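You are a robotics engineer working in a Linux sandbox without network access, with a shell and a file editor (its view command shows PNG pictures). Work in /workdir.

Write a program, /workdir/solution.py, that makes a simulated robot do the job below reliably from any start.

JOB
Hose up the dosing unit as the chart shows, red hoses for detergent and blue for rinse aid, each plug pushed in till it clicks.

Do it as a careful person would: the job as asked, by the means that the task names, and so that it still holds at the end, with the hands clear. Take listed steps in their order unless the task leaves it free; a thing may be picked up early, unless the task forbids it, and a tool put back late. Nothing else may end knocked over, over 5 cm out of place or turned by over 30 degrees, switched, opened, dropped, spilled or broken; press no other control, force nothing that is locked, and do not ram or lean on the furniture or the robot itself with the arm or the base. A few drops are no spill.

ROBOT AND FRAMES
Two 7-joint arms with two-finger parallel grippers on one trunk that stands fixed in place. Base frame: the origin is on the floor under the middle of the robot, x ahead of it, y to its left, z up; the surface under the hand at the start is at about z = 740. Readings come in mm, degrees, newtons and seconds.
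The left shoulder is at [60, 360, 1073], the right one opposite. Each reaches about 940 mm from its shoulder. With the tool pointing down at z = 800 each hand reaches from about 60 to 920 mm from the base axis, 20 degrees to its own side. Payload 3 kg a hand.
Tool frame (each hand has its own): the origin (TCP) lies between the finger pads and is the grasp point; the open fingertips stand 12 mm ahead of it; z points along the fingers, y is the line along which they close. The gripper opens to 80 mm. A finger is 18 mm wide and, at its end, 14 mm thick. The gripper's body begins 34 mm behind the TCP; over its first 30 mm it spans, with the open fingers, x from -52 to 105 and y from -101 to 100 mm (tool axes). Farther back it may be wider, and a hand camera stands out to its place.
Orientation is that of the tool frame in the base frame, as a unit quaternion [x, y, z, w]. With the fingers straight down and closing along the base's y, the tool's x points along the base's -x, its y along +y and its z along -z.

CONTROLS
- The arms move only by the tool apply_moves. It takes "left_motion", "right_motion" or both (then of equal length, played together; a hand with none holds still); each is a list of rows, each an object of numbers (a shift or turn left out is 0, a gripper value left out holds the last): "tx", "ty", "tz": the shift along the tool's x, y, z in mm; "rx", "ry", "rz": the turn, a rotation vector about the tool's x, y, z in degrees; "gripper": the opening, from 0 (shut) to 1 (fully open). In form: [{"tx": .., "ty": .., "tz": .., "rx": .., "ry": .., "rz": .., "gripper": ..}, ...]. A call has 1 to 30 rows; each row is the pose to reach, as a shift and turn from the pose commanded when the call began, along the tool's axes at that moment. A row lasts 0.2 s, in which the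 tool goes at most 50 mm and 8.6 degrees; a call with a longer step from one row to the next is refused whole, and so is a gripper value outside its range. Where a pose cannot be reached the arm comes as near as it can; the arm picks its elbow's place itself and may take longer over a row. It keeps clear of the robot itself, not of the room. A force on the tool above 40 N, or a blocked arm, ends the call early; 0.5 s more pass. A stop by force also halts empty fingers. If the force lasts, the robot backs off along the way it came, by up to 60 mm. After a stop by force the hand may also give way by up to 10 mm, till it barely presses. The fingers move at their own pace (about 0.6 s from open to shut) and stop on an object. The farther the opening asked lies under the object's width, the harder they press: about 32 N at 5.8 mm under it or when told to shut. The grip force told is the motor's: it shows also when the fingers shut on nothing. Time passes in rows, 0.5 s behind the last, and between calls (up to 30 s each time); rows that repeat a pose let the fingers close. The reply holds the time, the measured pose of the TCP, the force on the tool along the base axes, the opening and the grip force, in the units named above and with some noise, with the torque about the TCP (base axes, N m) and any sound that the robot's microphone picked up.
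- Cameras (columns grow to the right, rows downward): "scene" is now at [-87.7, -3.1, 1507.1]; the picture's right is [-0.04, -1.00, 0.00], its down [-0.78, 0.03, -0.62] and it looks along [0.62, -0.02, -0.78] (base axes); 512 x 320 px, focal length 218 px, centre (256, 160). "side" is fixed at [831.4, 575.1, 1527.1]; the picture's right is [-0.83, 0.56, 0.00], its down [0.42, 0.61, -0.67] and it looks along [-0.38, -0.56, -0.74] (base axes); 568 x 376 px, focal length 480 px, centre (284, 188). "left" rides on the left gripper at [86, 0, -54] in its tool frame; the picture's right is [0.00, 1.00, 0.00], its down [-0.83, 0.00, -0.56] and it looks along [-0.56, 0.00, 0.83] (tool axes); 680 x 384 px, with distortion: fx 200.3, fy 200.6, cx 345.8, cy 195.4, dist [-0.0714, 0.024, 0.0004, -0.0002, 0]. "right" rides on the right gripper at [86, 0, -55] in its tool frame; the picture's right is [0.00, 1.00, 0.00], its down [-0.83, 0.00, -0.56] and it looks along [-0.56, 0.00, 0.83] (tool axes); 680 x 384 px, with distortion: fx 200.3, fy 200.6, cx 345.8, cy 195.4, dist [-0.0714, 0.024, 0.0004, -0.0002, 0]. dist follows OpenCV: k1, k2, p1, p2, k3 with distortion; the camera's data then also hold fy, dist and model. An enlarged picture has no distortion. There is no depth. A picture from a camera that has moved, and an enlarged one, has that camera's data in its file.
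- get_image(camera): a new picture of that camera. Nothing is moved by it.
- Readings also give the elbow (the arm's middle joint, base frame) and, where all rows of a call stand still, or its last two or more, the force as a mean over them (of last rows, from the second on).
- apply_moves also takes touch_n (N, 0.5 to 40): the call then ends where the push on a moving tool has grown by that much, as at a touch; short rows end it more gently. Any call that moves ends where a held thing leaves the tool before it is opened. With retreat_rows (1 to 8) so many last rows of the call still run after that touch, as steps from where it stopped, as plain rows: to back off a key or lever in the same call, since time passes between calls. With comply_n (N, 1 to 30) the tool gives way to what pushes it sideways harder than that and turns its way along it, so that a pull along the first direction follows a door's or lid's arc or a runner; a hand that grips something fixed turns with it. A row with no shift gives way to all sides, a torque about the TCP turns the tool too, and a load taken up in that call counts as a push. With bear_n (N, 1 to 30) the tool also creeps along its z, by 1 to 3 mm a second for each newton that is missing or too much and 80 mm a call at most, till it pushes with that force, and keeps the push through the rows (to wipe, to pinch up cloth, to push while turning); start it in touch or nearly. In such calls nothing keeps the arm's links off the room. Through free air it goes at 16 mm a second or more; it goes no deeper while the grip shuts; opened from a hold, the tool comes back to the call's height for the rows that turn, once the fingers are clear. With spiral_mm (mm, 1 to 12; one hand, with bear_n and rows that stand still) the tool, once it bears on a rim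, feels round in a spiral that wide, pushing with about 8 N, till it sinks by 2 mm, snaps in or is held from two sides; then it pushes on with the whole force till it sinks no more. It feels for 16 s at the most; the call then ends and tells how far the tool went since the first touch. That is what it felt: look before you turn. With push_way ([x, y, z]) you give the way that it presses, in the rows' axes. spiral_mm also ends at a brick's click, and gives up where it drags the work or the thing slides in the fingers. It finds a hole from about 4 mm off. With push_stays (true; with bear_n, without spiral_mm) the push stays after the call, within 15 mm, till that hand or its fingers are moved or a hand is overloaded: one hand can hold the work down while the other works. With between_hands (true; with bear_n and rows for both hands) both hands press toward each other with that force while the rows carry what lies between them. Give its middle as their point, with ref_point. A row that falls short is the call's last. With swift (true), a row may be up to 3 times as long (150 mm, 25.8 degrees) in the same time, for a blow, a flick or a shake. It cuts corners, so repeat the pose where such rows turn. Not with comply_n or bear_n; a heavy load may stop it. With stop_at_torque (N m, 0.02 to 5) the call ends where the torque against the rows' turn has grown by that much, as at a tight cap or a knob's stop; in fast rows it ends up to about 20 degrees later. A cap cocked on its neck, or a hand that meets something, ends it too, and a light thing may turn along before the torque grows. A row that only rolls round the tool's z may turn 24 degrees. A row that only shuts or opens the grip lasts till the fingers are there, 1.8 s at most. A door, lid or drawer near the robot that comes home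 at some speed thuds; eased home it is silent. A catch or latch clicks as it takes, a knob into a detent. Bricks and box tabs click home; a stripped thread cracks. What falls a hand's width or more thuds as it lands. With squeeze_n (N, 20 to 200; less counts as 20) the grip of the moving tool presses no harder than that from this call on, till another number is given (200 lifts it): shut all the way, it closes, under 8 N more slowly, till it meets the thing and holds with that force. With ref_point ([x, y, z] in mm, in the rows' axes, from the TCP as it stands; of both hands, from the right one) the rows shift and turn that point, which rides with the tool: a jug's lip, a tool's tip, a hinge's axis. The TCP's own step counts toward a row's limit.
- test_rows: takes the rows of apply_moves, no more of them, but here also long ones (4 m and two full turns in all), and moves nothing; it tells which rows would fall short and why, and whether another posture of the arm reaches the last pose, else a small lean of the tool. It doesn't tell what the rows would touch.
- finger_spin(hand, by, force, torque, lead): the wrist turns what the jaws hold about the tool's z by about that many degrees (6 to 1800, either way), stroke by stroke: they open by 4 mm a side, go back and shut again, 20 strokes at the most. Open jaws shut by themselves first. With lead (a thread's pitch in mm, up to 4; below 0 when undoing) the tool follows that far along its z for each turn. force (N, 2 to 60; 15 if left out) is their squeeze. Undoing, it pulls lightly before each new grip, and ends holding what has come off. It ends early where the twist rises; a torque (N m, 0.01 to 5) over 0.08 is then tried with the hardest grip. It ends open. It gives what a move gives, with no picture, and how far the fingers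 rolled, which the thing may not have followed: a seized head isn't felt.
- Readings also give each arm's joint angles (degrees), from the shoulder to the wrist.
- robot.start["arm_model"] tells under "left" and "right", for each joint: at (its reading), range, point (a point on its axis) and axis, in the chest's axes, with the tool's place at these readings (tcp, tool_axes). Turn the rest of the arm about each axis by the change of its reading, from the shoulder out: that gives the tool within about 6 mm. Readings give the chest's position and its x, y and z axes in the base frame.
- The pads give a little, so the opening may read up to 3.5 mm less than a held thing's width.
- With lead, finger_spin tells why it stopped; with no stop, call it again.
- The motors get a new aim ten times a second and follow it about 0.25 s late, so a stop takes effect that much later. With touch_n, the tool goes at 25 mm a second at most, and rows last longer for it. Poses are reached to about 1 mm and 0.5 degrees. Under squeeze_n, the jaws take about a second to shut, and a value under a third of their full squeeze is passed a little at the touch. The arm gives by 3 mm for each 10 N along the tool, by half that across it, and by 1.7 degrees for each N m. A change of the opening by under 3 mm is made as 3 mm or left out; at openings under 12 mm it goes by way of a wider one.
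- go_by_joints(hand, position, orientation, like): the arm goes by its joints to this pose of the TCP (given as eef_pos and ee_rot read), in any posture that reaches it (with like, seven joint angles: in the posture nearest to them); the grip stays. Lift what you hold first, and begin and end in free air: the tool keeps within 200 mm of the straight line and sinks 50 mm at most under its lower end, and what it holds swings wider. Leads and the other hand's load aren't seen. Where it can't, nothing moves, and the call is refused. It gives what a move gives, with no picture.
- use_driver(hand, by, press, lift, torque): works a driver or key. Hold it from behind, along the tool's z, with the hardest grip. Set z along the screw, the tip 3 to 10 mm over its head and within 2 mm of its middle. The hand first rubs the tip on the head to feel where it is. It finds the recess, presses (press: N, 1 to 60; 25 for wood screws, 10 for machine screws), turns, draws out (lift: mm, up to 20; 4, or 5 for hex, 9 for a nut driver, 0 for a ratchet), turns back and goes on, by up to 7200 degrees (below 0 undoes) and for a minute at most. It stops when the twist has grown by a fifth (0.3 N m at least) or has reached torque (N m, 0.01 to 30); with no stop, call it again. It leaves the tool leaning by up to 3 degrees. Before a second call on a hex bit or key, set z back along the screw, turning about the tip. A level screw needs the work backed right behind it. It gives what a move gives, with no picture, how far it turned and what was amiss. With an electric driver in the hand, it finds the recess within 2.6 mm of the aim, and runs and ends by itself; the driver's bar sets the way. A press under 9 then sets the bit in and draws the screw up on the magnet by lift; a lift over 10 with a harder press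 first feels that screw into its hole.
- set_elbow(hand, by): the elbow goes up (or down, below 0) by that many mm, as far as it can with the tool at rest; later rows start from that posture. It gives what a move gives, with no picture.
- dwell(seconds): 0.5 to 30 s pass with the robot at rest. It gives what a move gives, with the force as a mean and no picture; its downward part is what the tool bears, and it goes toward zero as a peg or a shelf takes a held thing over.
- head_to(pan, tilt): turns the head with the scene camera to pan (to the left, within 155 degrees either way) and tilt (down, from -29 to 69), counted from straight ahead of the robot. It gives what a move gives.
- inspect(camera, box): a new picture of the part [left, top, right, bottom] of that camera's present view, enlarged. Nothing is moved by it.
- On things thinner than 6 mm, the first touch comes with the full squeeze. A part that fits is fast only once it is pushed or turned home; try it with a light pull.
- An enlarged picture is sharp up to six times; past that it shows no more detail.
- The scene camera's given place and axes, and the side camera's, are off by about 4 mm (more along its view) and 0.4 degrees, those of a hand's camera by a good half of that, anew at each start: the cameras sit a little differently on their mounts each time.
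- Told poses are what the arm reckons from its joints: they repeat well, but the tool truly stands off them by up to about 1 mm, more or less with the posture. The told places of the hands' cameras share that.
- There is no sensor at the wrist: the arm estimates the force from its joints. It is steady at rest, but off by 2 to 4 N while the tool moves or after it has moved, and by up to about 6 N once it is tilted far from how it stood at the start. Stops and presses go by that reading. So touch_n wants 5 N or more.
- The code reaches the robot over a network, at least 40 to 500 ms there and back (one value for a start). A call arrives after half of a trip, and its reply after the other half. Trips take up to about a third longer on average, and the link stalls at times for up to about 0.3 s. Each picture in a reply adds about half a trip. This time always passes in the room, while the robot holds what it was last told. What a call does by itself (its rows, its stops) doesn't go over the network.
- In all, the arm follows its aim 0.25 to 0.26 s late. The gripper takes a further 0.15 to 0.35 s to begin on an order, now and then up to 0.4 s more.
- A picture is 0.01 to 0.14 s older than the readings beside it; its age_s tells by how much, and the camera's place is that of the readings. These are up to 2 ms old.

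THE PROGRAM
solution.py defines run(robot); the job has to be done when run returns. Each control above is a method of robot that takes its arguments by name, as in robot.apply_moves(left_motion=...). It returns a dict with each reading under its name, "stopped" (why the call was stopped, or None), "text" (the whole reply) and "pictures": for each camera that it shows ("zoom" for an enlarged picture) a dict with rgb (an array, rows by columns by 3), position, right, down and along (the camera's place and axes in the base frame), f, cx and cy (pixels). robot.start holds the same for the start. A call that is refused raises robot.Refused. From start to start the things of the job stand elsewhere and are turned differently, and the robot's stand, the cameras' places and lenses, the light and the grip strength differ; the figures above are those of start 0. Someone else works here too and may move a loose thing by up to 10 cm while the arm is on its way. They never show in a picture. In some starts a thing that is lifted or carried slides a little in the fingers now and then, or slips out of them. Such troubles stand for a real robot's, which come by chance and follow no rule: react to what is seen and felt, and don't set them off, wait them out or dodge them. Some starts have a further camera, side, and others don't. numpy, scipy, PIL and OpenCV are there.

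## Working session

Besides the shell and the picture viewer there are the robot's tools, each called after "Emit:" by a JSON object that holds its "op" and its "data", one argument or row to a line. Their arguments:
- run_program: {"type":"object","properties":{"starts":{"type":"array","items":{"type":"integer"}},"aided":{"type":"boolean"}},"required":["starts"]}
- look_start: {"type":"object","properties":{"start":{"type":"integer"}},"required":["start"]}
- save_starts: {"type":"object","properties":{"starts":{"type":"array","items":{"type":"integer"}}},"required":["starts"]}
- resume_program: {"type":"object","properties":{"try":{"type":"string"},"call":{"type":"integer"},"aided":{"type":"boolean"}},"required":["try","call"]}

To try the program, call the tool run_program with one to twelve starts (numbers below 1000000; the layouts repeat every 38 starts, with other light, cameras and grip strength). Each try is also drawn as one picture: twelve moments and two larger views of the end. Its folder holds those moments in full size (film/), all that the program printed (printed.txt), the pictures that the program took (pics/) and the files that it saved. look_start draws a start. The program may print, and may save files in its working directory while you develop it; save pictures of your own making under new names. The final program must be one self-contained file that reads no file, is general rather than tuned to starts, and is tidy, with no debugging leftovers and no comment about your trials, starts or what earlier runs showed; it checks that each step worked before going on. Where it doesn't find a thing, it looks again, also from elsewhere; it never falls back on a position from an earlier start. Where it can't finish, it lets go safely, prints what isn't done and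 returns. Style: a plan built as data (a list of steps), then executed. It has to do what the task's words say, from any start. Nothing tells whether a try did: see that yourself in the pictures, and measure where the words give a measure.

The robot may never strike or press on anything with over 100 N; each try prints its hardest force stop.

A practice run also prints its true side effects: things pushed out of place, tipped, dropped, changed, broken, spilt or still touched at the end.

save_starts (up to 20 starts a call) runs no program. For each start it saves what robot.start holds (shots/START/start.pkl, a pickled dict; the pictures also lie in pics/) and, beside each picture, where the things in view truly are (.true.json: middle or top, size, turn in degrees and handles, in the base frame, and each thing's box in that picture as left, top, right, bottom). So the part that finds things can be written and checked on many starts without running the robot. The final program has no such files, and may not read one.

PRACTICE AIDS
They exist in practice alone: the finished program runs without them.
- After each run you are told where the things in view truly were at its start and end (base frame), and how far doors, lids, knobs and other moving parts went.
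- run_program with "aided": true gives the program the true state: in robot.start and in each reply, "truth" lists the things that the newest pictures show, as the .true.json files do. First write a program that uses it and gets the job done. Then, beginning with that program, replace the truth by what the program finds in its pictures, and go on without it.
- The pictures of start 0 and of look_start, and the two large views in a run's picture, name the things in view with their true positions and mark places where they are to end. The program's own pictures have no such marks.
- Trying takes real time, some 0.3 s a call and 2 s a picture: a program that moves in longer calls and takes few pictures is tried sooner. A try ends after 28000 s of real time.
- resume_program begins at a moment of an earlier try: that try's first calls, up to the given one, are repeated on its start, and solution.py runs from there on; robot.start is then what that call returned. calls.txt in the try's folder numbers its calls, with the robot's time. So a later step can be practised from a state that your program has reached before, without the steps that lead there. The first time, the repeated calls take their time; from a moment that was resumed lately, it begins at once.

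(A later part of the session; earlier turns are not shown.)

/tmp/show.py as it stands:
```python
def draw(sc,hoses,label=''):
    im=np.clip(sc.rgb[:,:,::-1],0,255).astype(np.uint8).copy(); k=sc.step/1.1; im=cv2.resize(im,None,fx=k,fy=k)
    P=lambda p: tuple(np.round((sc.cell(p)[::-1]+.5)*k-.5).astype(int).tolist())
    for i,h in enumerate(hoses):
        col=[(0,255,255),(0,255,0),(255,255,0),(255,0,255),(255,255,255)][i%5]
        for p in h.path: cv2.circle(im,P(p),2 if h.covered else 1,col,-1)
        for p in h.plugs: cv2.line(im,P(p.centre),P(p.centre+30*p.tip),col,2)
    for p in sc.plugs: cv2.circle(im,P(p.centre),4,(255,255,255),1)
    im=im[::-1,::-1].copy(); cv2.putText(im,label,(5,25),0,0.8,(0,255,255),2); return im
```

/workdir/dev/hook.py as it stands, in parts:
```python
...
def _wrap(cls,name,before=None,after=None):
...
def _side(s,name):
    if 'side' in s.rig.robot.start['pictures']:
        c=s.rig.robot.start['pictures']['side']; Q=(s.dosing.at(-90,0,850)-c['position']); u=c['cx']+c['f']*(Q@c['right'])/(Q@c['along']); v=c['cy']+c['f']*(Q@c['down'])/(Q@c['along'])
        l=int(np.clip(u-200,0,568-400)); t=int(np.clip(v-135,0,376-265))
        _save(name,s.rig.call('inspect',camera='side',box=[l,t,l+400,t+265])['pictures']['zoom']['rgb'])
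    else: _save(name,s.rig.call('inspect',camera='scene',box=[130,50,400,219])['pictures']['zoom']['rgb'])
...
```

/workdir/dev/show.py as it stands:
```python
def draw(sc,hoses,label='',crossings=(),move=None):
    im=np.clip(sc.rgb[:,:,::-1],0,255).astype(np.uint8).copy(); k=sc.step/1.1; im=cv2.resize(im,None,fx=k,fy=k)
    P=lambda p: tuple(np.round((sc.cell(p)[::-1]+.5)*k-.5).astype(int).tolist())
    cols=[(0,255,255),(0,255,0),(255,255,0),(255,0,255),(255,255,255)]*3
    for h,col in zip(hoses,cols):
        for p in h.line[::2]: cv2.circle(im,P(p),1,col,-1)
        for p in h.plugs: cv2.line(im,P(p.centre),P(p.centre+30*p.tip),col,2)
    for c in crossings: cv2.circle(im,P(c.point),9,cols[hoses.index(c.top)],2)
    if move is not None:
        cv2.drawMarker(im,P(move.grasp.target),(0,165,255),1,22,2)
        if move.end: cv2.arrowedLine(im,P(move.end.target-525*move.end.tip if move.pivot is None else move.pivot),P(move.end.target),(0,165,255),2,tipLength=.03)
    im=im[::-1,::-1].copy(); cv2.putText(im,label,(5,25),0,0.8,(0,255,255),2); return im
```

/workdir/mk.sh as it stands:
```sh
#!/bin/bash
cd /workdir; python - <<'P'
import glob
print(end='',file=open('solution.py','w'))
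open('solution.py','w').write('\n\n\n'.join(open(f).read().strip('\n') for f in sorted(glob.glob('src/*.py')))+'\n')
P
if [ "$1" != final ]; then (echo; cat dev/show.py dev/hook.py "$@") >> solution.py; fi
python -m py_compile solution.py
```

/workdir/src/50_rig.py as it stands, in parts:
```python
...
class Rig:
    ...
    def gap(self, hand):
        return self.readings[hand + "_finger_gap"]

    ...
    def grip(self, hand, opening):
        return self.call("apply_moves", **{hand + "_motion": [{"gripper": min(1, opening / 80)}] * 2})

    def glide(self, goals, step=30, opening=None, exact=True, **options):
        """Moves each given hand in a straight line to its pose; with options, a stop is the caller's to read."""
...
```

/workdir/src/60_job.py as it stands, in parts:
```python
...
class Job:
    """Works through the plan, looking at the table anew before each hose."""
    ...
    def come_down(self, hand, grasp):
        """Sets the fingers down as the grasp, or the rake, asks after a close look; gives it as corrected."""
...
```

View /workdir/runs/031_start1022/film.png

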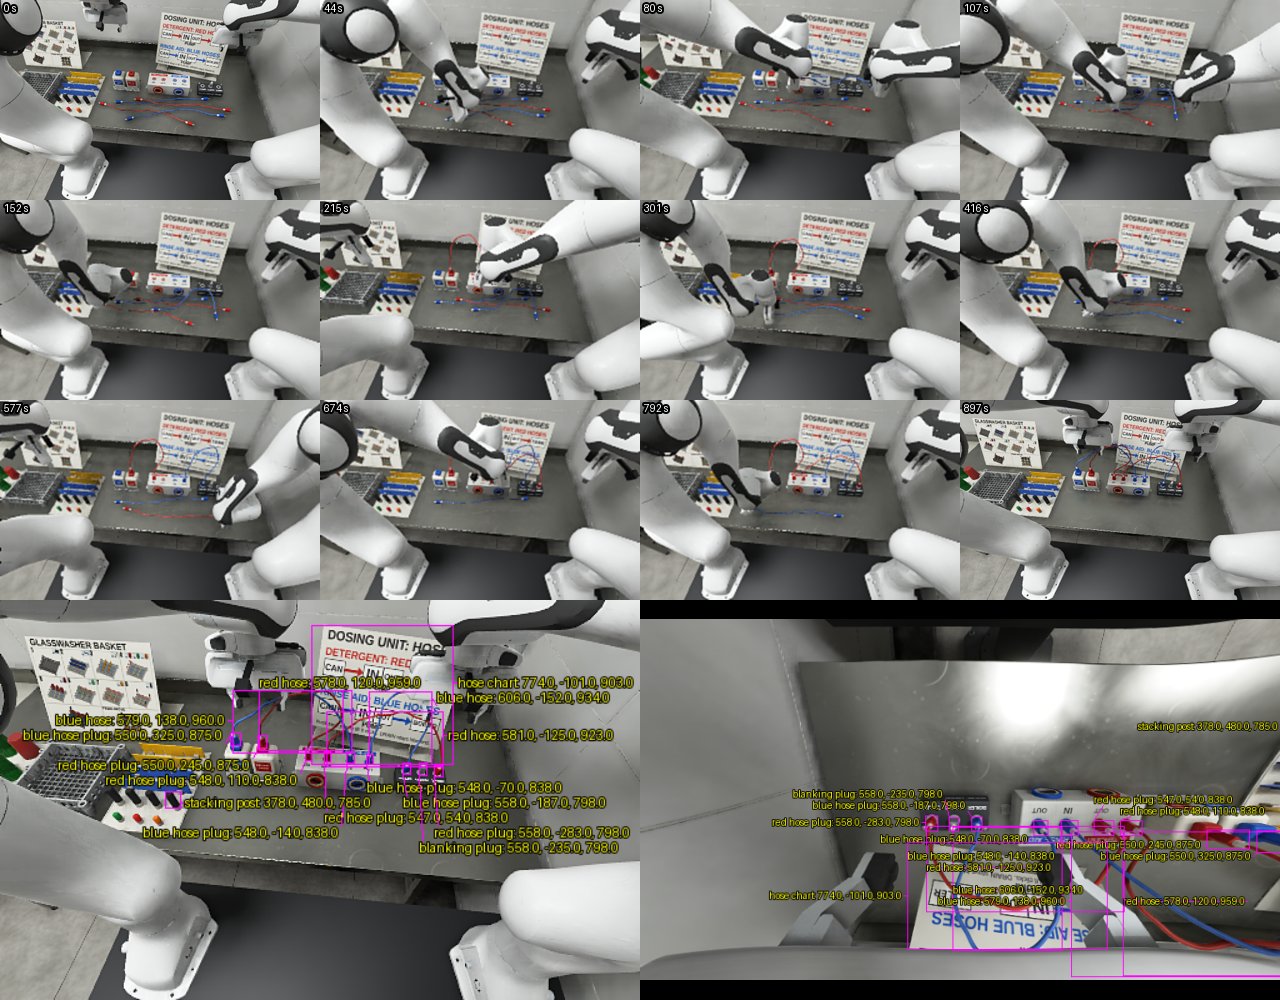

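```bash
cd /workdir && cat > dev/x6.py <<'E'
_f=[0]; _tk=Job.take
def _take(s,hand,grasp,**k):
    which='left' if s.rig.robot.start['left_eef_pos'][0]%2<1 else 'right'
    if not k and hand==which and not _f[0]:
        _f[0]=1
        g=s.come_down(hand,grasp)
        s.rig.glide({hand:(g.place+25*Z,g.rot)}); s.rig.glide({hand:(g.place+25*Z-36*g.tip,g.rot)})
        s.rig.glide({hand:(g.place-1*Z-36*g.tip,g.rot)},step=3,touch_n=7)
        s.rig.grip(hand,0); s.held[hand]=g; print('forced hose grip',hand,s.rig.gap(hand)); return
    return _tk(s,hand,grasp,**k)
Job.take=_take; _wrap(Job,'put_down',after=lambda s,r:_side(s,'put'))
E
./mk.sh dev/x6.py && echo ok
```

```text
ok
```

Emit:
{"op": "run_program", "data": {
  "starts": [1022,1023,1024]
}}

```text
start 1022: the program ran to its end; ended at 895 s after 467 calls; force stops 0; side effects: none; picture: runs/032_start1022/film.png
truly, at the start (base frame, mm): red hose middle [361.0, 142.0, 744.0]; red hose plug middle [389.0, 402.0, 748.0], turned 29.0 degrees; red hose plug middle [309.0, -114.0, 748.0], turned -101.0 degrees; blue hose middle [373.0, -31.0, 746.0]; blue hose plug middle [306.0, 222.0, 748.0], turned -44.0 degrees; blue hose plug middle [378.0, -290.0, 748.0], turned -106.0 degrees; red hose middle [430.0, -66.0, 745.0]; red hose plug middle [441.0, 197.0, 749.0], turned 88.0 degrees; red hose plug middle [419.0, -329.0, 748.0], turned -75.0 degrees; blue hose middle [449.0, 52.0, 744.0]; blue hose plug middle [411.0, 313.0, 748.0], turned -73.0 degrees; blue hose plug middle [487.0, -209.0, 748.0], turned -65.0 degrees; blanking plug middle [558.0, -235.0, 798.0], turned 90.0 degrees; hose chart middle [774.0, -101.0, 903.0], turned -101.0 degrees; cross divider middle [585.0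, 567.0, 771.0], turned -90.0 degrees; cross divider middle [535.0, 567.0, 771.0], turned -90.0 degrees
truly, at the end (base frame, mm): red hose middle [579.0, 119.0, 957.0]; red hose plug middle [550.0, 245.0, 875.0], turned 145.0 degrees; red hose plug middle [548.0, 110.0, 838.0], turned -9.0 degrees; blue hose middle [623.0, -154.0, 917.0]; blue hose plug middle [548.0, -70.0, 838.0], turned -175.0 degrees; blue hose plug middle [558.0, -187.0, 798.0], turned 25.0 degrees; red hose middle [590.0, -124.0, 918.0]; red hose plug middle [548.0, 54.0, 838.0], turned -175.0 degrees; red hose plug middle [558.0, -283.0, 798.0], turned 35.0 degrees; blue hose middle [580.0, 137.0, 958.0]; blue hose plug middle [550.0, 325.0, 875.0], turned 142.0 degrees; blue hose plug middle [548.0, -14.0, 838.0], turned -100.0 degrees; blanking plug middle [558.0, -235.0, 798.0], turned 90.0 degrees; hose chart middle [774.0, -101.0, 903.0], turned -101.0 degrees; stacking post middle [378.0, 480.0, 785.0], turned 90.0 degrees
forced hose grip right 4.8
Trying anew: a plug has shifted in the fingers.
All four hoses have clicked in and are seen in their sockets.
1!S0HS1H3H2

start 1023: the program ran to its end; ended at 894 s after 548 calls; force stops 0; side effects: none; picture: runs/032_start1023/film.png
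truly, at the start (base frame, mm): red hose middle [366.0, 133.0, 744.0]; red hose plug middle [360.0, 397.0, 748.0], turned -62.0 degrees; red hose plug middle [371.0, -130.0, 748.0], turned -77.0 degrees; blue hose middle [393.0, 36.0, 744.0]; blue hose plug middle [398.0, 300.0, 748.0], turned -64.0 degrees; blue hose plug middle [388.0, -227.0, 748.0], turned -79.0 degrees; red hose middle [452.0, -36.0, 744.0]; red hose plug middle [491.0, 226.0, 748.0], turned -83.0 degrees; red hose plug middle [399.0, -294.0, 748.0], turned -101.0 degrees; blue hose middle [527.0, 46.0, 744.0]; blue hose plug middle [520.0, 309.0, 748.0], turned -63.0 degrees; blue hose plug middle [535.0, -218.0, 748.0], turned -78.0 degrees; blanking plug middle [608.0, -235.0, 798.0], turned 90.0 degrees; hose chart middle [815.0, 17.0, 903.0], turned -104.0 degrees; stacking post middle [428.0, 480.0, 785.0], turned 90.0 degrees; orange marker peg middle [370.0, 509.0, 767.0], turned 90.0 degrees
truly, at the end (base frame, mm): red hose middle [563.0, 125.0, 957.0]; red hose plug middle [600.0, 245.0, 875.0], turned 145.0 degrees; red hose plug middle [598.0, 110.0, 838.0], turned -9.0 degrees; blue hose middle [672.0, -149.0, 920.0]; blue hose plug middle [598.0, -70.0, 838.0], turned -175.0 degrees; blue hose plug middle [608.0, -187.0, 798.0], turned 25.0 degrees; red hose middle [643.0, -124.0, 914.0]; red hose plug middle [598.0, 54.0, 838.0], turned 95.0 degrees; red hose plug middle [608.0, -283.0, 798.0], turned 36.0 degrees; blue hose middle [597.0, 144.0, 962.0]; blue hose plug middle [600.0, 325.0, 875.0], turned 52.0 degrees; blue hose plug middle [598.0, -14.0, 838.0], turned -9.0 degrees; blanking plug middle [608.0, -235.0, 798.0], turned 90.0 degrees; stacking post middle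 [428.0, 480.0, 785.0], turned 90.0 degrees; hose chart middle [815.0, 17.0, 903.0], turned -104.0 degrees
forced hose grip left 4.6
Trying anew: a plug has shifted in the fingers.
Trying anew: a plug has shifted in the fingers.
Trying anew: a plug has shifted in the fingers.
All four hoses have clicked in and are seen in their sockets.
SS0!10!0!0H3RH2

start 1024: the program ran to its end; ended at 462 s after 267 calls; force stops 15, the hardest at 71 N; side effects: du hose is still touched; picture: runs/032_start1024/film.png
truly, at the start (base frame, mm): red hose middle [315.0, -47.0, 746.0]; red hose plug middle [279.0, 214.0, 748.0], turned -74.0 degrees; red hose plug middle [310.0, -307.0, 748.0], turned -136.0 degrees; blue hose middle [317.0, 36.0, 744.0]; blue hose plug middle [341.0, 298.0, 748.0], turned 22.0 degrees; blue hose plug middle [286.0, -224.0, 748.0], turned -67.0 degrees; red hose middle [450.0, -73.0, 744.0]; red hose plug middle [442.0, 190.0, 748.0], turned -41.0 degrees; red hose plug middle [459.0, -337.0, 748.0], turned -66.0 degrees; blue hose middle [421.0, 85.0, 744.0]; blue hose plug middle [449.0, 347.0, 748.0], turned -67.0 degrees; blue hose plug middle [393.0, -177.0, 748.0], turned -87.0 degrees; blanking plug middle [558.0, -235.0, 798.0], turned 90.0 degrees; hose chart middle [782.0, -55.0, 903.0], turned -97.0 degrees; stacking post middle [378.0, 480.0, 785.0], turned 90.0 degrees; stacking post middle [378.0, 538.0, 785.0], turned 90.0 degrees
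truly, at the end (base frame, mm): red hose middle [497.0, 265.0, 935.0]; red hose plug middle [549.0, 246.0, 876.0], turned 146.0 degrees; red hose plug middle [547.0, 111.0, 839.0], turned -11.0 degrees; blue hose middle [595.0, -158.0, 940.0]; blue hose plug middle [548.0, -70.0, 838.0], turned -175.0 degrees; blue hose plug middle [558.0, -187.0, 798.0], turned 25.0 degrees; red hose middle [450.0, -73.0, 744.0]; red hose plug middle [442.0, 190.0, 748.0], turned -41.0 degrees; red hose plug middle [459.0, -337.0, 748.0], turned -66.0 degrees; blue hose middle [421.0, 85.0, 744.0]; blue hose plug middle [449.0, 347.0, 748.0], turned -62.0 degrees; blue hose plug middle [393.0, -177.0, 748.0], turned -81.0 degrees; stacking post middle [378.0, 480.0, 785.0], turned 90.0 degrees; stacking post middle [378.0, 538.0, 785.0], turned 90.0 degrees; orange marker peg middle [320.0, 509.0, 767.0], turned 90.0 degrees; long divider middle [435.0, 567.0, 771.0], turned -90.0 degrees
forced hose grip left 4.0
Trying anew: a plug has shifted in the fingers.
Trying anew: stopped (right hand): the force on the tool passed its limit at 57 N (the readings are from after the stop).
Trying anew: stopped in row 1 (right hand): the force on the tool passed its limit at 40 N (the readings are from after the stop).
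Trying anew: stopped (right hand): the force on the tool passed its limit at 49 N (the readings are from after the stop).
Trying anew: stopped (right hand): the force on the tool passed its limit at 48 N (the readings are from after the stop).
Trying anew: stopped (right hand): the force on the tool passed its limit at 48 N (the readings are from after the stop).
Trying anew: stopped (right hand): the force on the tool passed its limit at 64 N (the readings are from after the stop).
Trying anew: stopped (right hand): the force on the tool passed its limit at 71 N (the readings are from after the stop).
Trying anew: stopped (left hand): the force on the tool passed its limit at 69 N (the readings are from after the stop).
Trying anew: stopped (left hand): the force on the tool passed its limit at 57 N (the readings are from after the stop).
Trying anew: stopped (left hand): the force on the tool passed its limit at 48 N (the readings are from after the stop).
Trying anew: stopped (left hand): the force on the tool passed its limit at 57 N (the readings are from after the stop).
Trying anew: stopped (left hand): the force on the tool passed its limit at 67 N (the readings are from after the stop).
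Trying anew: stopped (left hand): the force on the tool passed its limit at 61 N (the readings are from after the stop).
Trying anew: stopped (left hand): the force on the tool passed its limit at 59 N (the readings are from after the stop).
Trying anew: stopped (left hand): the force on the tool passed its limit at 49 N (the readings are from after the stop).
Not done: the blue hose between rinse CAN and rinse IN.
Not done: the red hose between TANK and detergent OUT.
0!0!!!!!!!1!!!!!!!
```

View /workdir/runs/032_start1024/film.png

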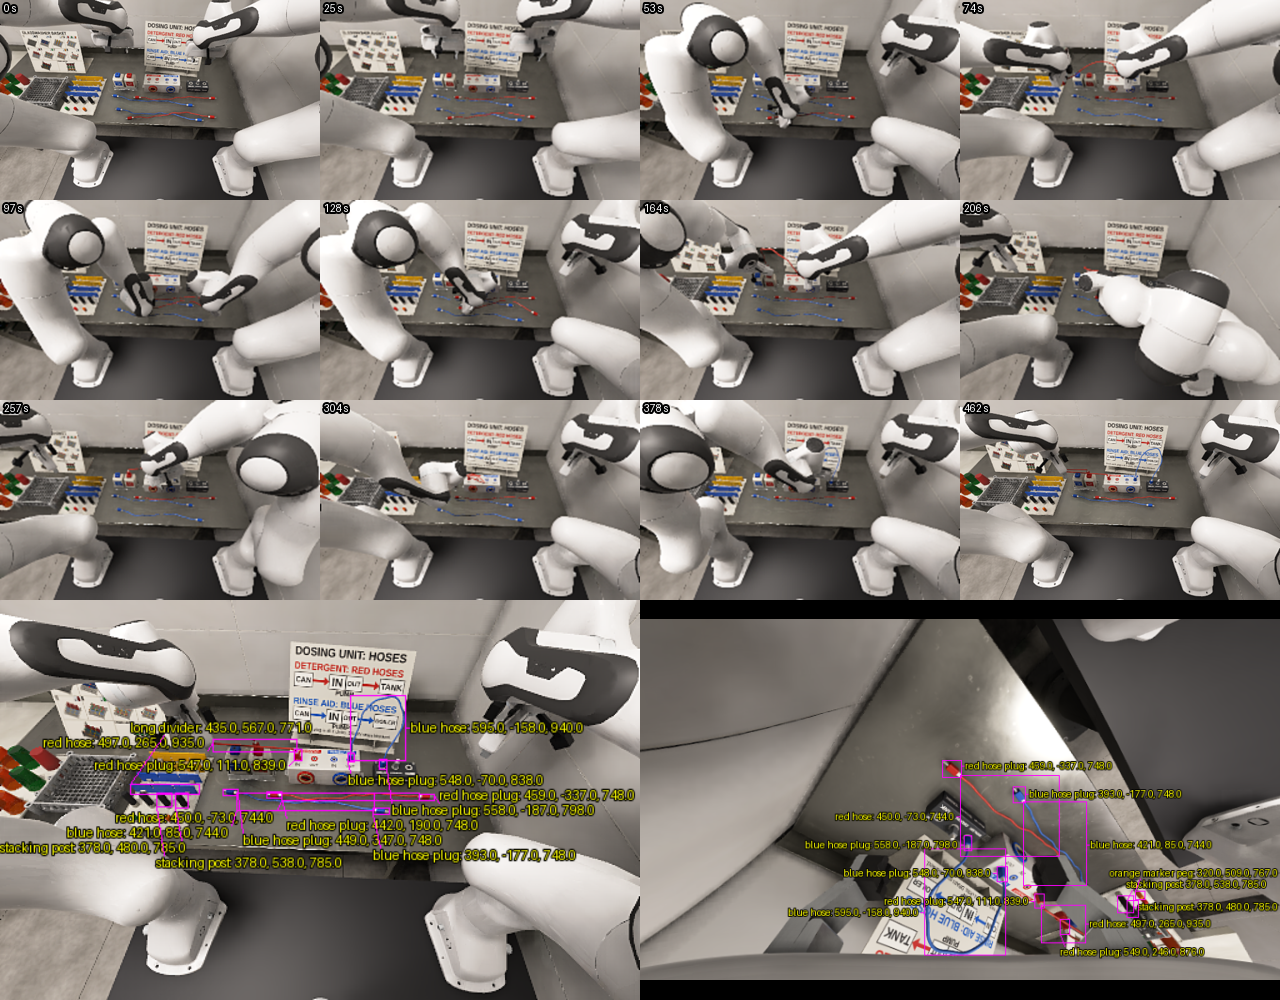

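```bash
cd /workdir && ls runs/032_start1024 runs/032_start1024/film; n=$(grep -n "^connect" runs/032_start1024/log.txt | sed -n 2p | cut -d: -f1); sed -n "$((n-4)),$((n+100))p" runs/032_start1024/log.txt | sed -E 's/array//g; s/ +/ /g' | cut -c1-200
```

```text
runs/032_start1024:
calls.txt
d01_top.jpg
d02_put.jpg
d03_top.jpg
d04_top.jpg
film
film.png
log.txt
pics
printed.txt
s01.pkl
s03.pkl
s04.pkl
solution.py

runs/032_start1024/film:
00_0s.png
01_25s.png
02_53s.png
03_74s.png
04_97s.png
05_128s.png
06_164s.png
07_206s.png
08_257s.png
09_304s.png
10_378s.png
11_462s.png
 #65 110s go_by r [ 399.5 -260.3 968.8] q[ 4 -11 21 146 -17 69 -5] g79.9 F[-2 0 -2] 
 #66 112s go_by r [ 458.1 -209.5 1080.3] q[ -2 -13 19 129 8 78 13] g79.9 F[-2 0 0] 
 hoses [('red', 0, [[-213.0, -353.0, 235], [-190.0, 133.0, 97]]), ('red', 0, [[-106.0, 169.0, 92], [-89.0, -357.0, 270]]), ('blue', 0, [[-263.0, -245.0, 264], [-211.0, 273.0, 79]]), ('blue', 1, [[-99.
advance
connect {'colour': 'red', 'waits_for': [], 'ends': [('left', 'detergent CAN', -35), ('right', 'detergent IN', -10)]} 
park right
 #69 120s go_by r [ 418.3 -294.9 1080.2] q[ -8 -28 17 143 7 73 -21] g79.9 F[0 1 0] 
 #70 122s go_by r [ 378.5 -379.6 1080.1] q[-16 -43 11 155 8 67 -56] g79.9 F[0 1 0] 
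take left (([358.8, 153.1, 748.5]), ([-0.1, 1. , 0. ]), 17, (43, 0, 1, 10, 0, 0))
 #71 124s go_by l [359.9 143.2 925.8] q[ 31 4 16 137 -25 77 -21] g79.9 F[1 0 0] 
 #72 126s apply l [359.7 143.1 826.3] q[ 31 18 14 136 -31 66 -12] g79.9 F[ 0 -1 0] 
look_closely left (([358.8, 153.1, 748.5]), ([-0.1, 1. , 0. ]), 17, (43, 0, 1, 10, 0, 0))
 corrected [ 0.1 -0. 0. ] [-0.1 1. 0. ]
 #74 128s apply l [359.8 143.2 816.6] q[ 31 19 14 137 -33 64 -12] g29.2 F[ 0 -1 0] 
 #75 131s apply l [360.7 142.9 778.7] q[ 32 25 13 135 -35 61 -9] g29.2 F[ 0 -1 0] ['touch_n'] 
 #76 134s apply l [359.3 143.4 756.4] q[ 32 29 12 134 -37 60 -7] g29.2 F[ 0 -1 0] ['touch_n'] 
 #77 135s apply l [359.3 143.5 756.4] q[ 32 29 12 134 -37 60 -7] g16.2 F[ 0 -1 0] 
take right (([ 334.9, -332. , 748.5]), ([-0.6, -0.8, 0. ]), 17, (43, 0, 1, 10, 0, 0))
 #78 137s go_by r [ 340.7 -324.4 926.5] q[ 19 -8 2 153 -23 74 -19] g79.9 F[-3 1 0] 
 #79 139s apply r [ 340.9 -322.8 826.9] q[ 18 8 1 152 -27 59 -12] g79.9 F[-3 0 0] 
look_closely right (([ 334.9, -332. , 748.5]), ([-0.6, -0.8, 0. ]), 17, (43, 0, 1, 10, 0, 0))
 corrected [1.2 1.7 0. ] [-0.5 -0.8 0. ]
 #81 142s apply r [ 341.2 -322.3 815.7] q[ 18 10 1 152 -28 57 -11] g29.5 F[-2 0 0] 
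 #82 144s apply r [ 341.4 -322. 778.8] q[ 18 17 0 150 -31 53 -8] g29.5 F[-2 0 0] ['touch_n'] 
 #83 147s apply r [ 342.3 -321.5 756. ] q[ 18 22 0 149 -33 49 -6] g29.5 F[-3 1 1] ['touch_n'] 
 #84 148s apply r [ 342.2 -321.6 756. ] q[ 18 22 0 149 -33 49 -6] g16.2 F[-3 1 1] 
 #85 150s apply l [359.4 138.5 781.2] q[ 32 26 13 134 -35 62 -9] g16.2 F[ 1 -1 0] r [ 341.5 -316.2 781.6] q[ 18 17 1 150 -30 53 -8] g16.2 F[-2 1 -1] 
 #86 151s apply l [359.1 129.7 826.2] q[ 32 19 15 135 -31 67 -13] g16.2 F[ 2 -1 0] r [ 342.1 -307.4 825.9] q[ 18 9 3 151 -26 59 -12] g16.2 F[-2 0 -1] 
 #87 154s apply l [399.2 325.8 980.3] q[ 18 -30 -13 162 -9 47 -77] g16.2 F[ 1 0 -1] r [398.4 -15.1 980.2] q[ 30 -4 14 137 1 45 -45] g16.2 F[0 0 0] 
plug_in left detergent CAN -35
 #90 158s go_by l [428.8 314.1 981.7] q[ 22 -26 -25 159 23 43 -92] g16.2 F[ 0 1 -2] 
 #91 160s go_by l [457.4 302.4 983.4] q[ 34 -26 -37 162 67 31 -115] g16.2 F[-3 -1 -1] 
 #92 162s go_by l [486.8 289.8 984.8] q[ 49 -22 -37 155 117 8 -142] g16.2 F[-1 -1 0] 
 #93 164s apply l [544.2 250.1 935.2] q[ 49 0 -36 145 128 21 -144] g16.2 F[-3 0 0] 
 #95 166s apply l [543.3 249.9 904. ] q[ 49 5 -36 144 132 25 -147] g16.2 F[-2 0 -1] 
 #96 170s apply l [543.4 249.4 885.2] q[ 48 9 -36 144 136 30 -150] g16.2 F[-2 -4 0] ['bear_n'] stopped in row 3 (left hand): it sank and bears again, or is held from two sides; the commanded pose is n
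let_go left 25
 #97 172s apply l [543.3 249.4 885.3] q[ 48 9 -36 144 136 30 -150] g25.2 F[-2 -2 0] 
 #98 173s apply l [525.1 263.1 903.5] q[ 47 2 -37 148 133 27 -151] g25.2 F[-2 -2 0] 
 #99 175s apply l [534.1 293.1 950.9] q[ 45 -6 -38 148 119 20 -141] g25.2 F[-1 -2 -1] 
 #100 177s apply l [534. 293.2 950.8] q[ 45 -6 -38 148 119 20 -142] g79.9 F[-1 -1 -1] 
park left
 #101 179s go_by l [481.7 375.8 993.7] q[ 21 -21 -37 158 75 41 -116] g79.9 F[-2 -2 -2] 
 #102 182s go_by l [ 430. 458.2 1036.3] q[ 5 -28 -34 153 30 56 -89] g79.9 F[-1 -1 -1] 
 #103 184s go_by l [ 377.5 540.6 1079.6] q[ -6 -35 -21 149 -13 65 -63] g79.9 F[1 0 0] 
plug_in right detergent IN -10
 #105 187s go_by r [417. 19.8 972.9] q[ 30 2 16 132 -2 43 -11] g16.2 F[-3 -1 -1] 
 #106 189s go_by r [435.5 54.8 965.1] q[ 64 8 -15 126 -8 42 18] g16.2 F[-1 0 -1] 
 #107 191s go_by r [453.5 89.2 956.5] q[ 86 15 -35 123 -14 34 57] g16.2 F[-1 0 0] 
 #108 193s go_by r [471.5 124.6 948.5] q[116 41 -65 121 -20 24 91] g16.2 F[ 0 -1 -1] 
 #109 194s apply r [542.1 111.5 897.9] q[101 48 -57 114 -18 16 89] g16.2 F[-1 -1 0] 
 #111 196s apply r [540.9 112. 867.7] q[100 52 -55 114 -17 14 91] g16.2 F[-1 -1 1] 
 #112 201s apply r [540. 111.4 850.4] q[101 55 -56 113 -17 13 93] g16.2 F[-2 0 1] ['bear_n'] stopped in row 3 (right hand): it sank and bears again, or is held from two sides; the commanded pose is no
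let_go right 25
 #113 202s apply r [540. 111.4 850.4] q[101 55 -56 113 -17 13 93] g25.2 F[-2 0 1] 
 #114 204s apply r [518.4 115.4 870.7] q[105 52 -58 116 -17 15 93] g25.2 F[ 0 0 -2] 
 #115 206s apply r [466.9 124. 917.4] q[116 46 -64 121 -18 21 93] g25.2 F[ 0 0 -2] 
 #116 208s apply r [467. 124.1 917.1] q[116 46 -64 121 -18 21 93] g79.9 F[ 0 0 -2] 
park right
 #117 210s go_by r [446.6 11.1 938.5] q[ 89 14 -42 125 -8 49 57] g79.9 F[ 8 19 -19] stopped (right hand): the force on the tool passed its limit at 57 N (the readings are from after the stop); t
recover
 #118 212s dwell 
 #119 214s apply l [ 377.6 539.6 1079.7] q[ -6 -35 -20 149 -13 65 -63] g79.9 F[ 0 -1 -1] 
 #120 216s apply r [445.8 12.9 937.2] q[ 89 14 -42 125 -8 48 58] g79.9 F[ 7 16 -16] 
 #121 217s apply r [420.5 15.4 932. ] q[ 90 13 -40 126 -7 51 56] g79.9 F[ 8 12 -14] stopped in row 1 (right hand): the force on the tool passed its limit at 40 N (the readings are from after the
recover
 #122 219s dwell 
 #123 220s apply l [ 377.5 539.5 1079.8] q[ -6 -35 -20 149 -13 65 -63] g79.9 F[ 1 0 -1] 
 #124 222s apply r [420.7 16.2 930.9] q[ 90 13 -40 126 -7 51 57] g79.9 F[ 8 10 -13] 
 #125 223s apply r [418.6 16.5 931.1] q[ 90 13 -40 126 -7 51 57] g79.9 F[ 9 11 -14] 
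 #126 224s apply l [ 377.5 539.7 1079.8] q[ -6 -35 -20 149 -13 65 -63] g79.9 F[ 1 0 -1] 
park left
 #127 225s go_by l [ 378.1 539.9 1080.5] q[ -5 -35 -21 148 -13 65 -62] g79.9 F[ 1 0 -2] 
 #128 226s apply r [418.6 16.5 931.1] q[ 90 13 -40 126 -7 51 57] g79.9 F[ 8 10 -14] 
park right
 #129 228s go_by r [417.5 -6.6 928.9] q[ 81 14 -34 124 -4 59 45] g79.9 F[ 7 15 -13] stopped (right hand): the force on the tool passed its limit at 49 N (the readings are from after the stop); t
recover
 #130 230s dwell 
 #131 232s apply l [ 378. 540.2 1080.2] q[ -5 -35 -21 148 -13 65 -62] g79.9 F[ 0 1 -1] 
 #132 233s apply r [417.9 -6.5 928.7] q[ 82 13 -34 124 -4 59 45] g79.9 F[ 8 15 -12] 
 #133 234s apply l [ 378. 540.2 1080.2] q[ -5 -35 -21 148 -13 65 -62] g79.9 F[ 0 1 -1] 
park left
 #134 236s go_by l [ 378. 540.2 1080.2] q[ -5 -35 -21 148 -13 65 -62] g79.9 F[ 0 1 -1] 
 #135 237s apply r [417.9 -6.5 928.7] q[ 82 13 -34 124 -4 59 45] g79.9 F[ 8 15 -12] 
park right
 #136 239s go_by r [416.9 -16.5 929.5] q[ 77 14 -31 122 -2 64 38] g79.9 F[ 6 17 -12] stopped (right hand): the force on the tool passed its limit at 48 N (the readings are from after the stop); t
recover
 #137 241s dwell 
 #138 242s apply l [ 377.9 540.2 1080.4] q[ -5 -35 -21 148 -13 65 -62] g79.9 F[0 0 0] 
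 #139 243s apply r [415.9 -15.9 929.1] q[ 77 14 -31 122 -2 63 38] g79.9 F[ 6 16 -12] 
 #140 244s apply l [ 377.9 540.2 1080.4] q[ -5 -35 -21 148 -13 65 -62] g79.9 F[0 1 0] 
park left
 #141 246s go_by l [ 377.9 540.2 1080.4] q[ -5 -35 -21 148 -13 65 -62] g79.9 F[0 0 0] 
 #142 247s apply r [415.9 -15.9 929.1] q[ 77 14 -31 122 -2 63 38] g79.9 F[ 6 16 -12] 
park right
 #143 249s go_by r [414.2 -27.2 931.9] q[ 73 14 -28 120 -1 69 29] g79.9 F[ 6 18 -13] stopped (right hand): the force on the tool passed its limit at 48 N (the readings are from after the stop); t
recover
 #144 251s dwell 
 #145 252s apply l [ 377.8 540.6 1080.1] q[ -5 -35 -21 148 -13 65 -62] g79.9 F[ 0 -1 -2] 
 #146 253s apply r [414.6 -26.4 931.5] q[ 73 14 -28 120 0 69 29] g79.9 F[ 6 16 -11] 
 #147 255s apply l [ 377.8 540.6 1080.2] q[ -5 -35 -21 148 -13 65 -62] g79.9 F[ 0 -1 -2] 
park left
 #148 256s go_by l [ 377.8 540.6 1080.1] q[ -5 -35 -21 148 -13 65 -62] g79.9 F[ 0 -1 -2] 
 #149 257s apply r [414.6 -26.4 931.6] q[ 73 14 -28 120 0 69 29] g79.9 F[ 6 16 -11] 
park right
```

```bash
cd /workdir && python - <<'E'
import cv2,numpy as np,glob
fs=['06_164s','07_206s','08_257s','09_304s','10_378s','11_462s']
ims=[cv2.imread('runs/032_start1024/film/%s.png'%f) for f in fs]
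print(ims[0].shape)
h,w=ims[0].shape[:2]
cr=[cv2.resize(i[int(.08*h):int(.66*h),int(.2*w):int(.75*w)],(660,435),interpolation=cv2.INTER_CUBIC) for i in ims]
cv2.imwrite('view/a.png',np.vstack([np.hstack(cr[i:i+2]) for i in (0,2,4)]))
E
ls runs/032_start1024/pics | tail -40
```

```text
(400, 640, 3)
057_zoom.json
057_zoom.png
078_zoom.json
078_zoom.png
084_zoom.json
084_zoom.png
085_zoom.json
085_zoom.png
091_zoom.json
091_zoom.png
100_zoom.json
100_zoom.png
110_zoom.json
110_zoom.png
111_zoom.json
111_zoom.png
117_zoom.json
117_zoom.png
129_zoom.json
129_zoom.png
136_zoom.json
136_zoom.png
203_zoom.json
203_zoom.png
204_zoom.json
204_zoom.png
211_zoom.json
211_zoom.png
220_zoom.json
220_zoom.png
228_zoom.json
228_zoom.png
229_zoom.json
229_zoom.png
236_zoom.json
236_zoom.png
247_zoom.json
247_zoom.png
254_zoom.json
254_zoom.png
```

View /workdir/view/a.png

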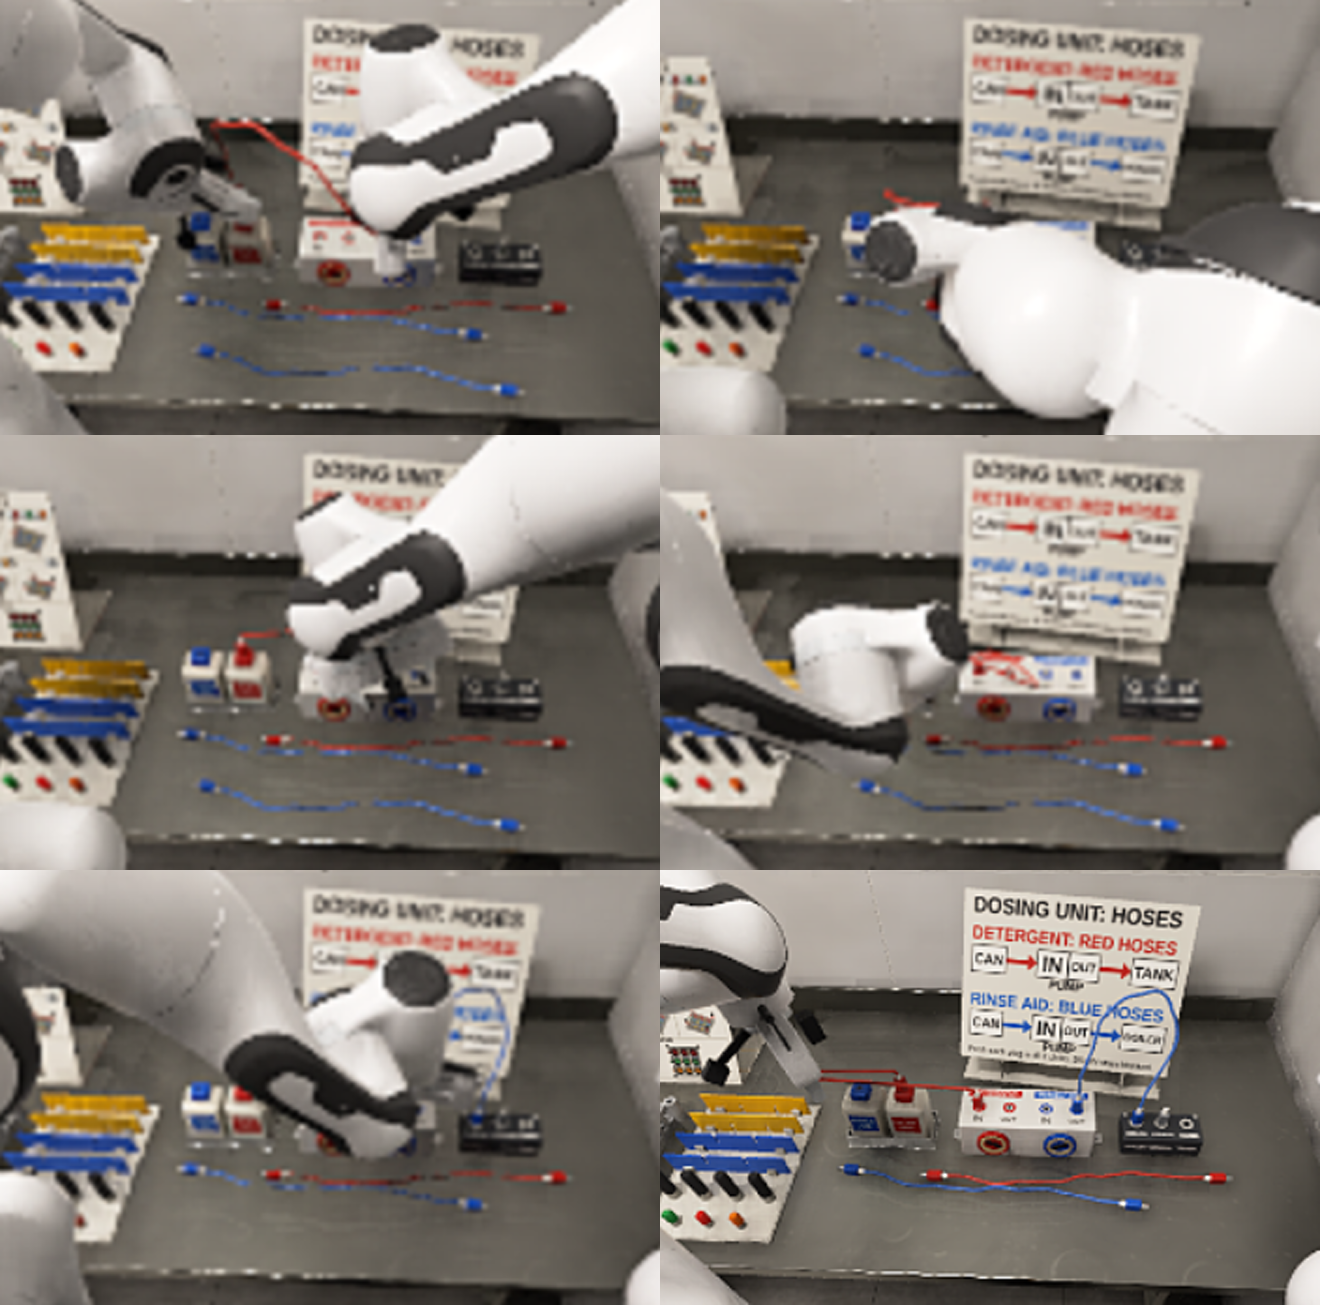

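```bash
cd /workdir && grep -c "passed its limit" runs/*/log.txt | grep -v ":0" ; n=$(grep -n "^connect" runs/032_start1024/log.txt | sed -n 2p | cut -d: -f1); sed -n "$((n+100)),$((n+200))p" runs/032_start1024/log.txt | sed -E 's/array//g; s/ +/ /g' | grep -v -E "dwell|^recover|^park" | cut -c1-150 | head -75
```

```text
runs/013_start0/log.txt:1
runs/013_start3/log.txt:1
runs/016_start23/log.txt:2
runs/016_start30/log.txt:1
runs/016_start34/log.txt:1
runs/018_start44/log.txt:1
runs/021_start53/log.txt:1
runs/023_start98/log.txt:1
runs/025_start258/log.txt:1
runs/025_start296/log.txt:2
runs/029_start1020/log.txt:1
runs/032_start1024/log.txt:15
 #150 259s go_by r [412.9 -33.9 932. ] q[ 69 16 -24 118 0 73 22] g79.9 F[ 2 11 -8] stopped (right hand): the force on the tool passed its limit at 64 
 #152 262s apply l [ 377.9 540.1 1080.3] q[ -5 -35 -21 148 -13 65 -62] g79.9 F[0 0 0] 
 #153 263s apply r [413. -33.6 933.5] q[ 69 15 -25 119 0 72 23] g79.9 F[ 6 17 -9] 
 #154 265s apply l [ 377.9 540.1 1080.3] q[ -5 -35 -21 148 -13 65 -62] g79.9 F[0 0 0] 
 #155 266s go_by l [ 377.9 540.1 1080.3] q[ -5 -35 -21 148 -13 65 -62] g79.9 F[0 0 0] 
 #156 267s apply r [413. -33.6 933.5] q[ 69 15 -25 119 0 72 23] g79.9 F[ 6 17 -10] 
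 #157 269s go_by r [415.4 -43.7 937.7] q[ 64 16 -21 116 0 78 14] g79.9 F[ 8 17 -8] stopped (right hand): the force on the tool passed its limit at 71 
 #159 272s apply l [ 377.6 540.1 1080.8] q[ -5 -35 -21 148 -13 65 -62] g79.9 F[ 0 1 -2] 
 #160 273s apply r [413.6 -45. 936.9] q[ 64 14 -22 119 0 74 18] g79.9 F[-1 0 -1] 
 #161 275s apply l [ 377.6 540.1 1080.8] q[ -5 -35 -21 148 -13 65 -62] g79.9 F[ 0 1 -2] 
 #162 276s go_by l [ 377.6 540.1 1080.8] q[ -5 -35 -21 148 -13 65 -62] g79.9 F[ 0 1 -2] 
 #163 277s apply r [413.6 -45. 936.9] q[ 64 14 -22 119 0 74 18] g79.9 F[-1 -1 -1] 
 #164 280s go_by r [ 396.4 -212.2 1008.5] q[ 19 -10 2 137 4 79 -17] g79.9 F[-1 1 0] 
 #165 282s go_by r [ 378.5 -380.1 1079.7] q[-17 -44 12 155 9 67 -57] g79.9 F[0 0 0] 
survey 0
 #166 284s go_by r [ 418.6 -294.2 1080.3] q[-10 -28 18 142 8 74 -22] g79.9 F[ 0 0 -1] 
 #167 286s go_by r [ 458.6 -209.3 1079.8] q[ -3 -13 20 129 9 78 13] g79.9 F[-1 -1 0] 
 #168 288s go_by l [ 417.4 369.5 1080.8] q[ 7 -27 -8 142 -2 75 -23] g79.9 F[0 0 0] 
 #169 291s go_by l [ 458.3 201.2 1080.3] q[ 12 -12 6 128 6 78 16] g79.9 F[ 0 1 -1] 
 hoses [('red', 0, [[-89.0, -357.0, 270], [-106.0, 169.0, 92]]), ('blue', 0, [[-262.0, -245.0, 264], [-211.0, 273.0, 78]]), ('blue', 0, [[-99.0, 329.0
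advance
connect {'colour': 'blue', 'waits_for': [], 'ends': [('right', 'BOILER', 25), ('left', 'rinse OUT', 5)]} 
 #172 298s go_by r [ 418.3 -294.2 1079.6] q[-10 -28 17 143 9 73 -22] g79.9 F[0 1 0] 
 #173 300s go_by r [ 378.4 -380. 1080.3] q[-17 -44 12 155 9 67 -57] g79.9 F[0 1 0] 
take left (([337.7, 293.8, 748.5]), ([0.2, 1. , 0. ]), 17, (43, 0, 1, 10, 0, 0))
 #174 302s go_by l [ 404.3 243.5 1003.6] q[ 19 -16 8 145 -17 70 -10] g79.9 F[1 0 0] 
 #175 304s go_by l [350.3 284.7 926.3] q[ 26 -17 7 163 -43 60 -36] g79.9 F[ 0 -1 0] 
 #176 306s apply l [335.7 284.1 826.5] q[ 24 2 8 162 -56 50 -18] g79.9 F[ 0 -1 0] 
look_closely left (([337.7, 293.8, 748.5]), ([0.2, 1. , 0. ]), 17, (43, 0, 1, 10, 0, 0))
 corrected [ 0.4 -1.7 0. ] [0.2 1. 0. ]
 #178 308s apply l [335.8 282.3 816.7] q[ 24 5 8 161 -58 49 -16] g28.8 F[ 1 -1 -1] 
 #179 311s apply l [336. 281.9 778.2] q[ 24 14 7 158 -65 47 -9] g28.8 F[1 0 0] ['touch_n'] 
 #180 314s apply l [336.4 282.3 756.8] q[ 24 19 6 156 -69 46 -4] g28.8 F[ 1 -1 0] ['touch_n'] 
 #181 315s apply l [336.2 282.4 756.8] q[ 24 19 6 156 -69 46 -4] g16.2 F[ 2 -1 0] 
take right (([ 286. , -224.1, 748.5]), ([-0.1, -1. , 0. ]), 17, (43, 0, 1, 10, 0, 0))
 #182 317s go_by r [ 333. -296. 1003.6] q[ 2 -28 15 154 -2 77 -40] g79.9 F[ 0 -1 0] 
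 #183 319s go_by r [ 286.8 -213.7 926.1] q[ 32 -11 15 156 -22 72 -22] g79.9 F[0 0 0] 
 #184 321s apply r [ 286.8 -214.4 826.5] q[ 30 6 15 155 -31 58 -11] g79.9 F[-1 0 0] 
look_closely right (([ 286. , -224.1, 748.5]), ([-0.1, -1. , 0. ]), 17, (43, 0, 1, 10, 0, 0))
 corrected [0.3 0.6 0. ] [-0.1 -1. 0. ]
 #186 323s apply r [ 287.8 -213.2 816.6] q[ 30 8 14 155 -32 57 -10] g29.2 F[-2 0 0] 
 #187 326s apply r [ 286.5 -213.4 778.5] q[ 31 16 13 153 -37 53 -4] g29.2 F[-2 0 0] ['touch_n'] 
 #188 328s apply r [ 287.8 -213.8 756.2] q[ 31 21 11 151 -40 51 -2] g29.2 F[-2 0 0] ['touch_n'] 
 #189 330s apply r [ 287.8 -213.8 756.3] q[ 31 21 11 151 -40 51 -2] g16.2 F[-2 0 0] 
 #190 331s apply l [336. 277.3 781.7] q[ 24 13 7 158 -64 47 -9] g16.2 F[ 1 -2 0] r [ 286.7 -209.1 781.4] q[ 31 16 13 152 -37 54 -5] g16.2 F[-1 0 -2] 
 #191 333s apply l [337.1 267.9 825.8] q[ 25 3 10 160 -55 51 -17] g16.2 F[ 0 -1 0] r [ 287.1 -200. 825.8] q[ 31 8 16 153 -30 59 -10] g16.2 F[-2 0 0] 
 #192 336s apply l [398.9 73.5 981. ] q[ 32 -10 7 144 2 45 -51] g16.2 F[ 0 0 -1] r [ 400. -266.5 981.3] q[ 25 -27 -11 160 -7 46 -69] g16.2 F[0 1 0] 
plug_in right BOILER 25
 #195 340s go_by r [ 421.8 -254.5 962.9] q[ 18 -12 -11 148 22 59 -91] g16.2 F[-2 -1 0] 
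 #196 342s go_by r [ 443.9 -242.6 944.6] q[ 51 -5 -54 149 58 63 -110] g16.2 F[-2 0 1] 
 #197 345s go_by r [ 466.9 -230.8 926.5] q[ 93 14 -94 151 87 72 -117] g16.2 F[-2 0 1] 
 #198 347s go_by r [ 488.2 -219.5 907.9] q[ 118 31 -90 154 141 30 -119] g16.2 F[ 0 -1 0] 
 #199 349s apply r [ 551.5 -189.7 857.5] q[ 94 41 -67 140 144 35 -116] g16.2 F[-1 -1 1] 
 #201 351s apply r [ 551.2 -189.7 826.3] q[ 91 46 -63 139 149 37 -116] g16.2 F[-1 0 2] 
 #202 356s apply r [ 550.8 -190.6 809.6] q[ 90 49 -61 139 154 40 -118] g16.2 F[ 0 -1 1] ['bear_n'] stopped in row 3 (right hand): it sank and bears ag
let_go right 25
 #203 357s apply r [ 550.7 -190.6 809.7] q[ 90 49 -61 139 154 40 -118] g25.2 F[-1 0 2] 
 #204 359s apply r [ 530.7 -199.6 829.9] q[ 95 45 -65 144 152 39 -119] g25.2 F[0 0 0] 
 #205 360s apply r [ 529.8 -222. 877. ] q[ 100 38 -75 147 143 37 -118] g25.2 F[ 0 0 -2] 
 #206 362s apply r [ 530.2 -222.2 877.2] q[ 100 38 -75 147 144 37 -118] g79.9 F[ 0 0 -1] 
 #207 366s go_by r [ 479.5 -275.6 944.5] q[ 15 -12 -5 157 108 23 -81] g79.9 F[0 1 0] 
 #208 369s go_by r [ 429. -327.7 1012.7] q[-10 -33 9 163 40 43 -64] g79.9 F[0 0 0] 
 #209 370s go_by r [ 378.6 -379.6 1080.1] q[-17 -43 12 155 9 67 -57] g79.9 F[0 1 0] 
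plug_in left rinse OUT 5
 #211 374s go_by l [417.9 36.3 972.5] q[ 50 -4 -8 140 -3 40 -16] g16.2 F[ 0 0 -2] 
 #212 375s go_by l [435.7 -1.5 964.1] q[ 50 0 -5 137 -13 33 18] g16.2 F[0 0 0] 
 #213 378s go_by l [453.5 -38.8 955.4] q[ 90 8 -44 134 -20 25 51] g16.2 F[-1 0 -2] 
 #214 380s go_by l [471.3 -76.7 947.4] q[122 40 -72 132 -22 12 88] g16.2 F[-1 -1 0] 
 #215 381s apply l [541. -69.6 896.3] q[103 47 -61 123 -20 5 86] g16.2 F[-1 -2 -1] 
 #217 384s apply l [541.4 -69.8 866.5] q[101 50 -58 122 -19 4 87] g16.2 F[-2 -2 -1] 
 #218 388s apply l [539.8 -70.5 848.5] q[102 54 -58 122 -17 3 89] g16.2 F[-2 -2 -1] ['bear_n'] stopped in row 3 (left hand): it sank and bears again, 
let_go left 25
 #219 390s apply l [539.8 -70.5 848.5] q[102 54 -58 122 -17 3 89] g25.2 F[-2 -1 -1] 
 #220 391s apply l [518.3 -72.2 868.7] q[107 51 -61 125 -17 4 89] g25.2 F[-1 -2 -1] 
 #221 393s apply l [466.4 -77.3 916. ] q[120 45 -69 132 -18 10 89] g25.2 F[-2 -1 0] 
```

```bash
cd /workdir && python - <<'E'
import cv2,numpy as np
a=[cv2.imread('runs/032_start1024/%s.jpg'%f) for f in ('d01_top','d02_put','d03_top','d04_top')]
a=[cv2.resize(i,(700,int(700*i.shape[0]/i.shape[1]))) for i in a]
cv2.imwrite('view/a.png',np.vstack(a))
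E
sed -n 108,120p runs/032_start1024/calls.txt | cut -c1-120
```

```text
108 192.7 s go_by_joints
109 194.3 s apply_moves
110 194.7 s inspect
111 196.4 s apply_moves
112 200.7 s apply_moves
113 202.4 s apply_moves
114 204.1 s apply_moves
115 205.7 s apply_moves
116 207.6 s apply_moves
117 210.1 s go_by_joints
118 212.2 s dwell
119 214.3 s apply_moves
120 215.6 s apply_moves
```

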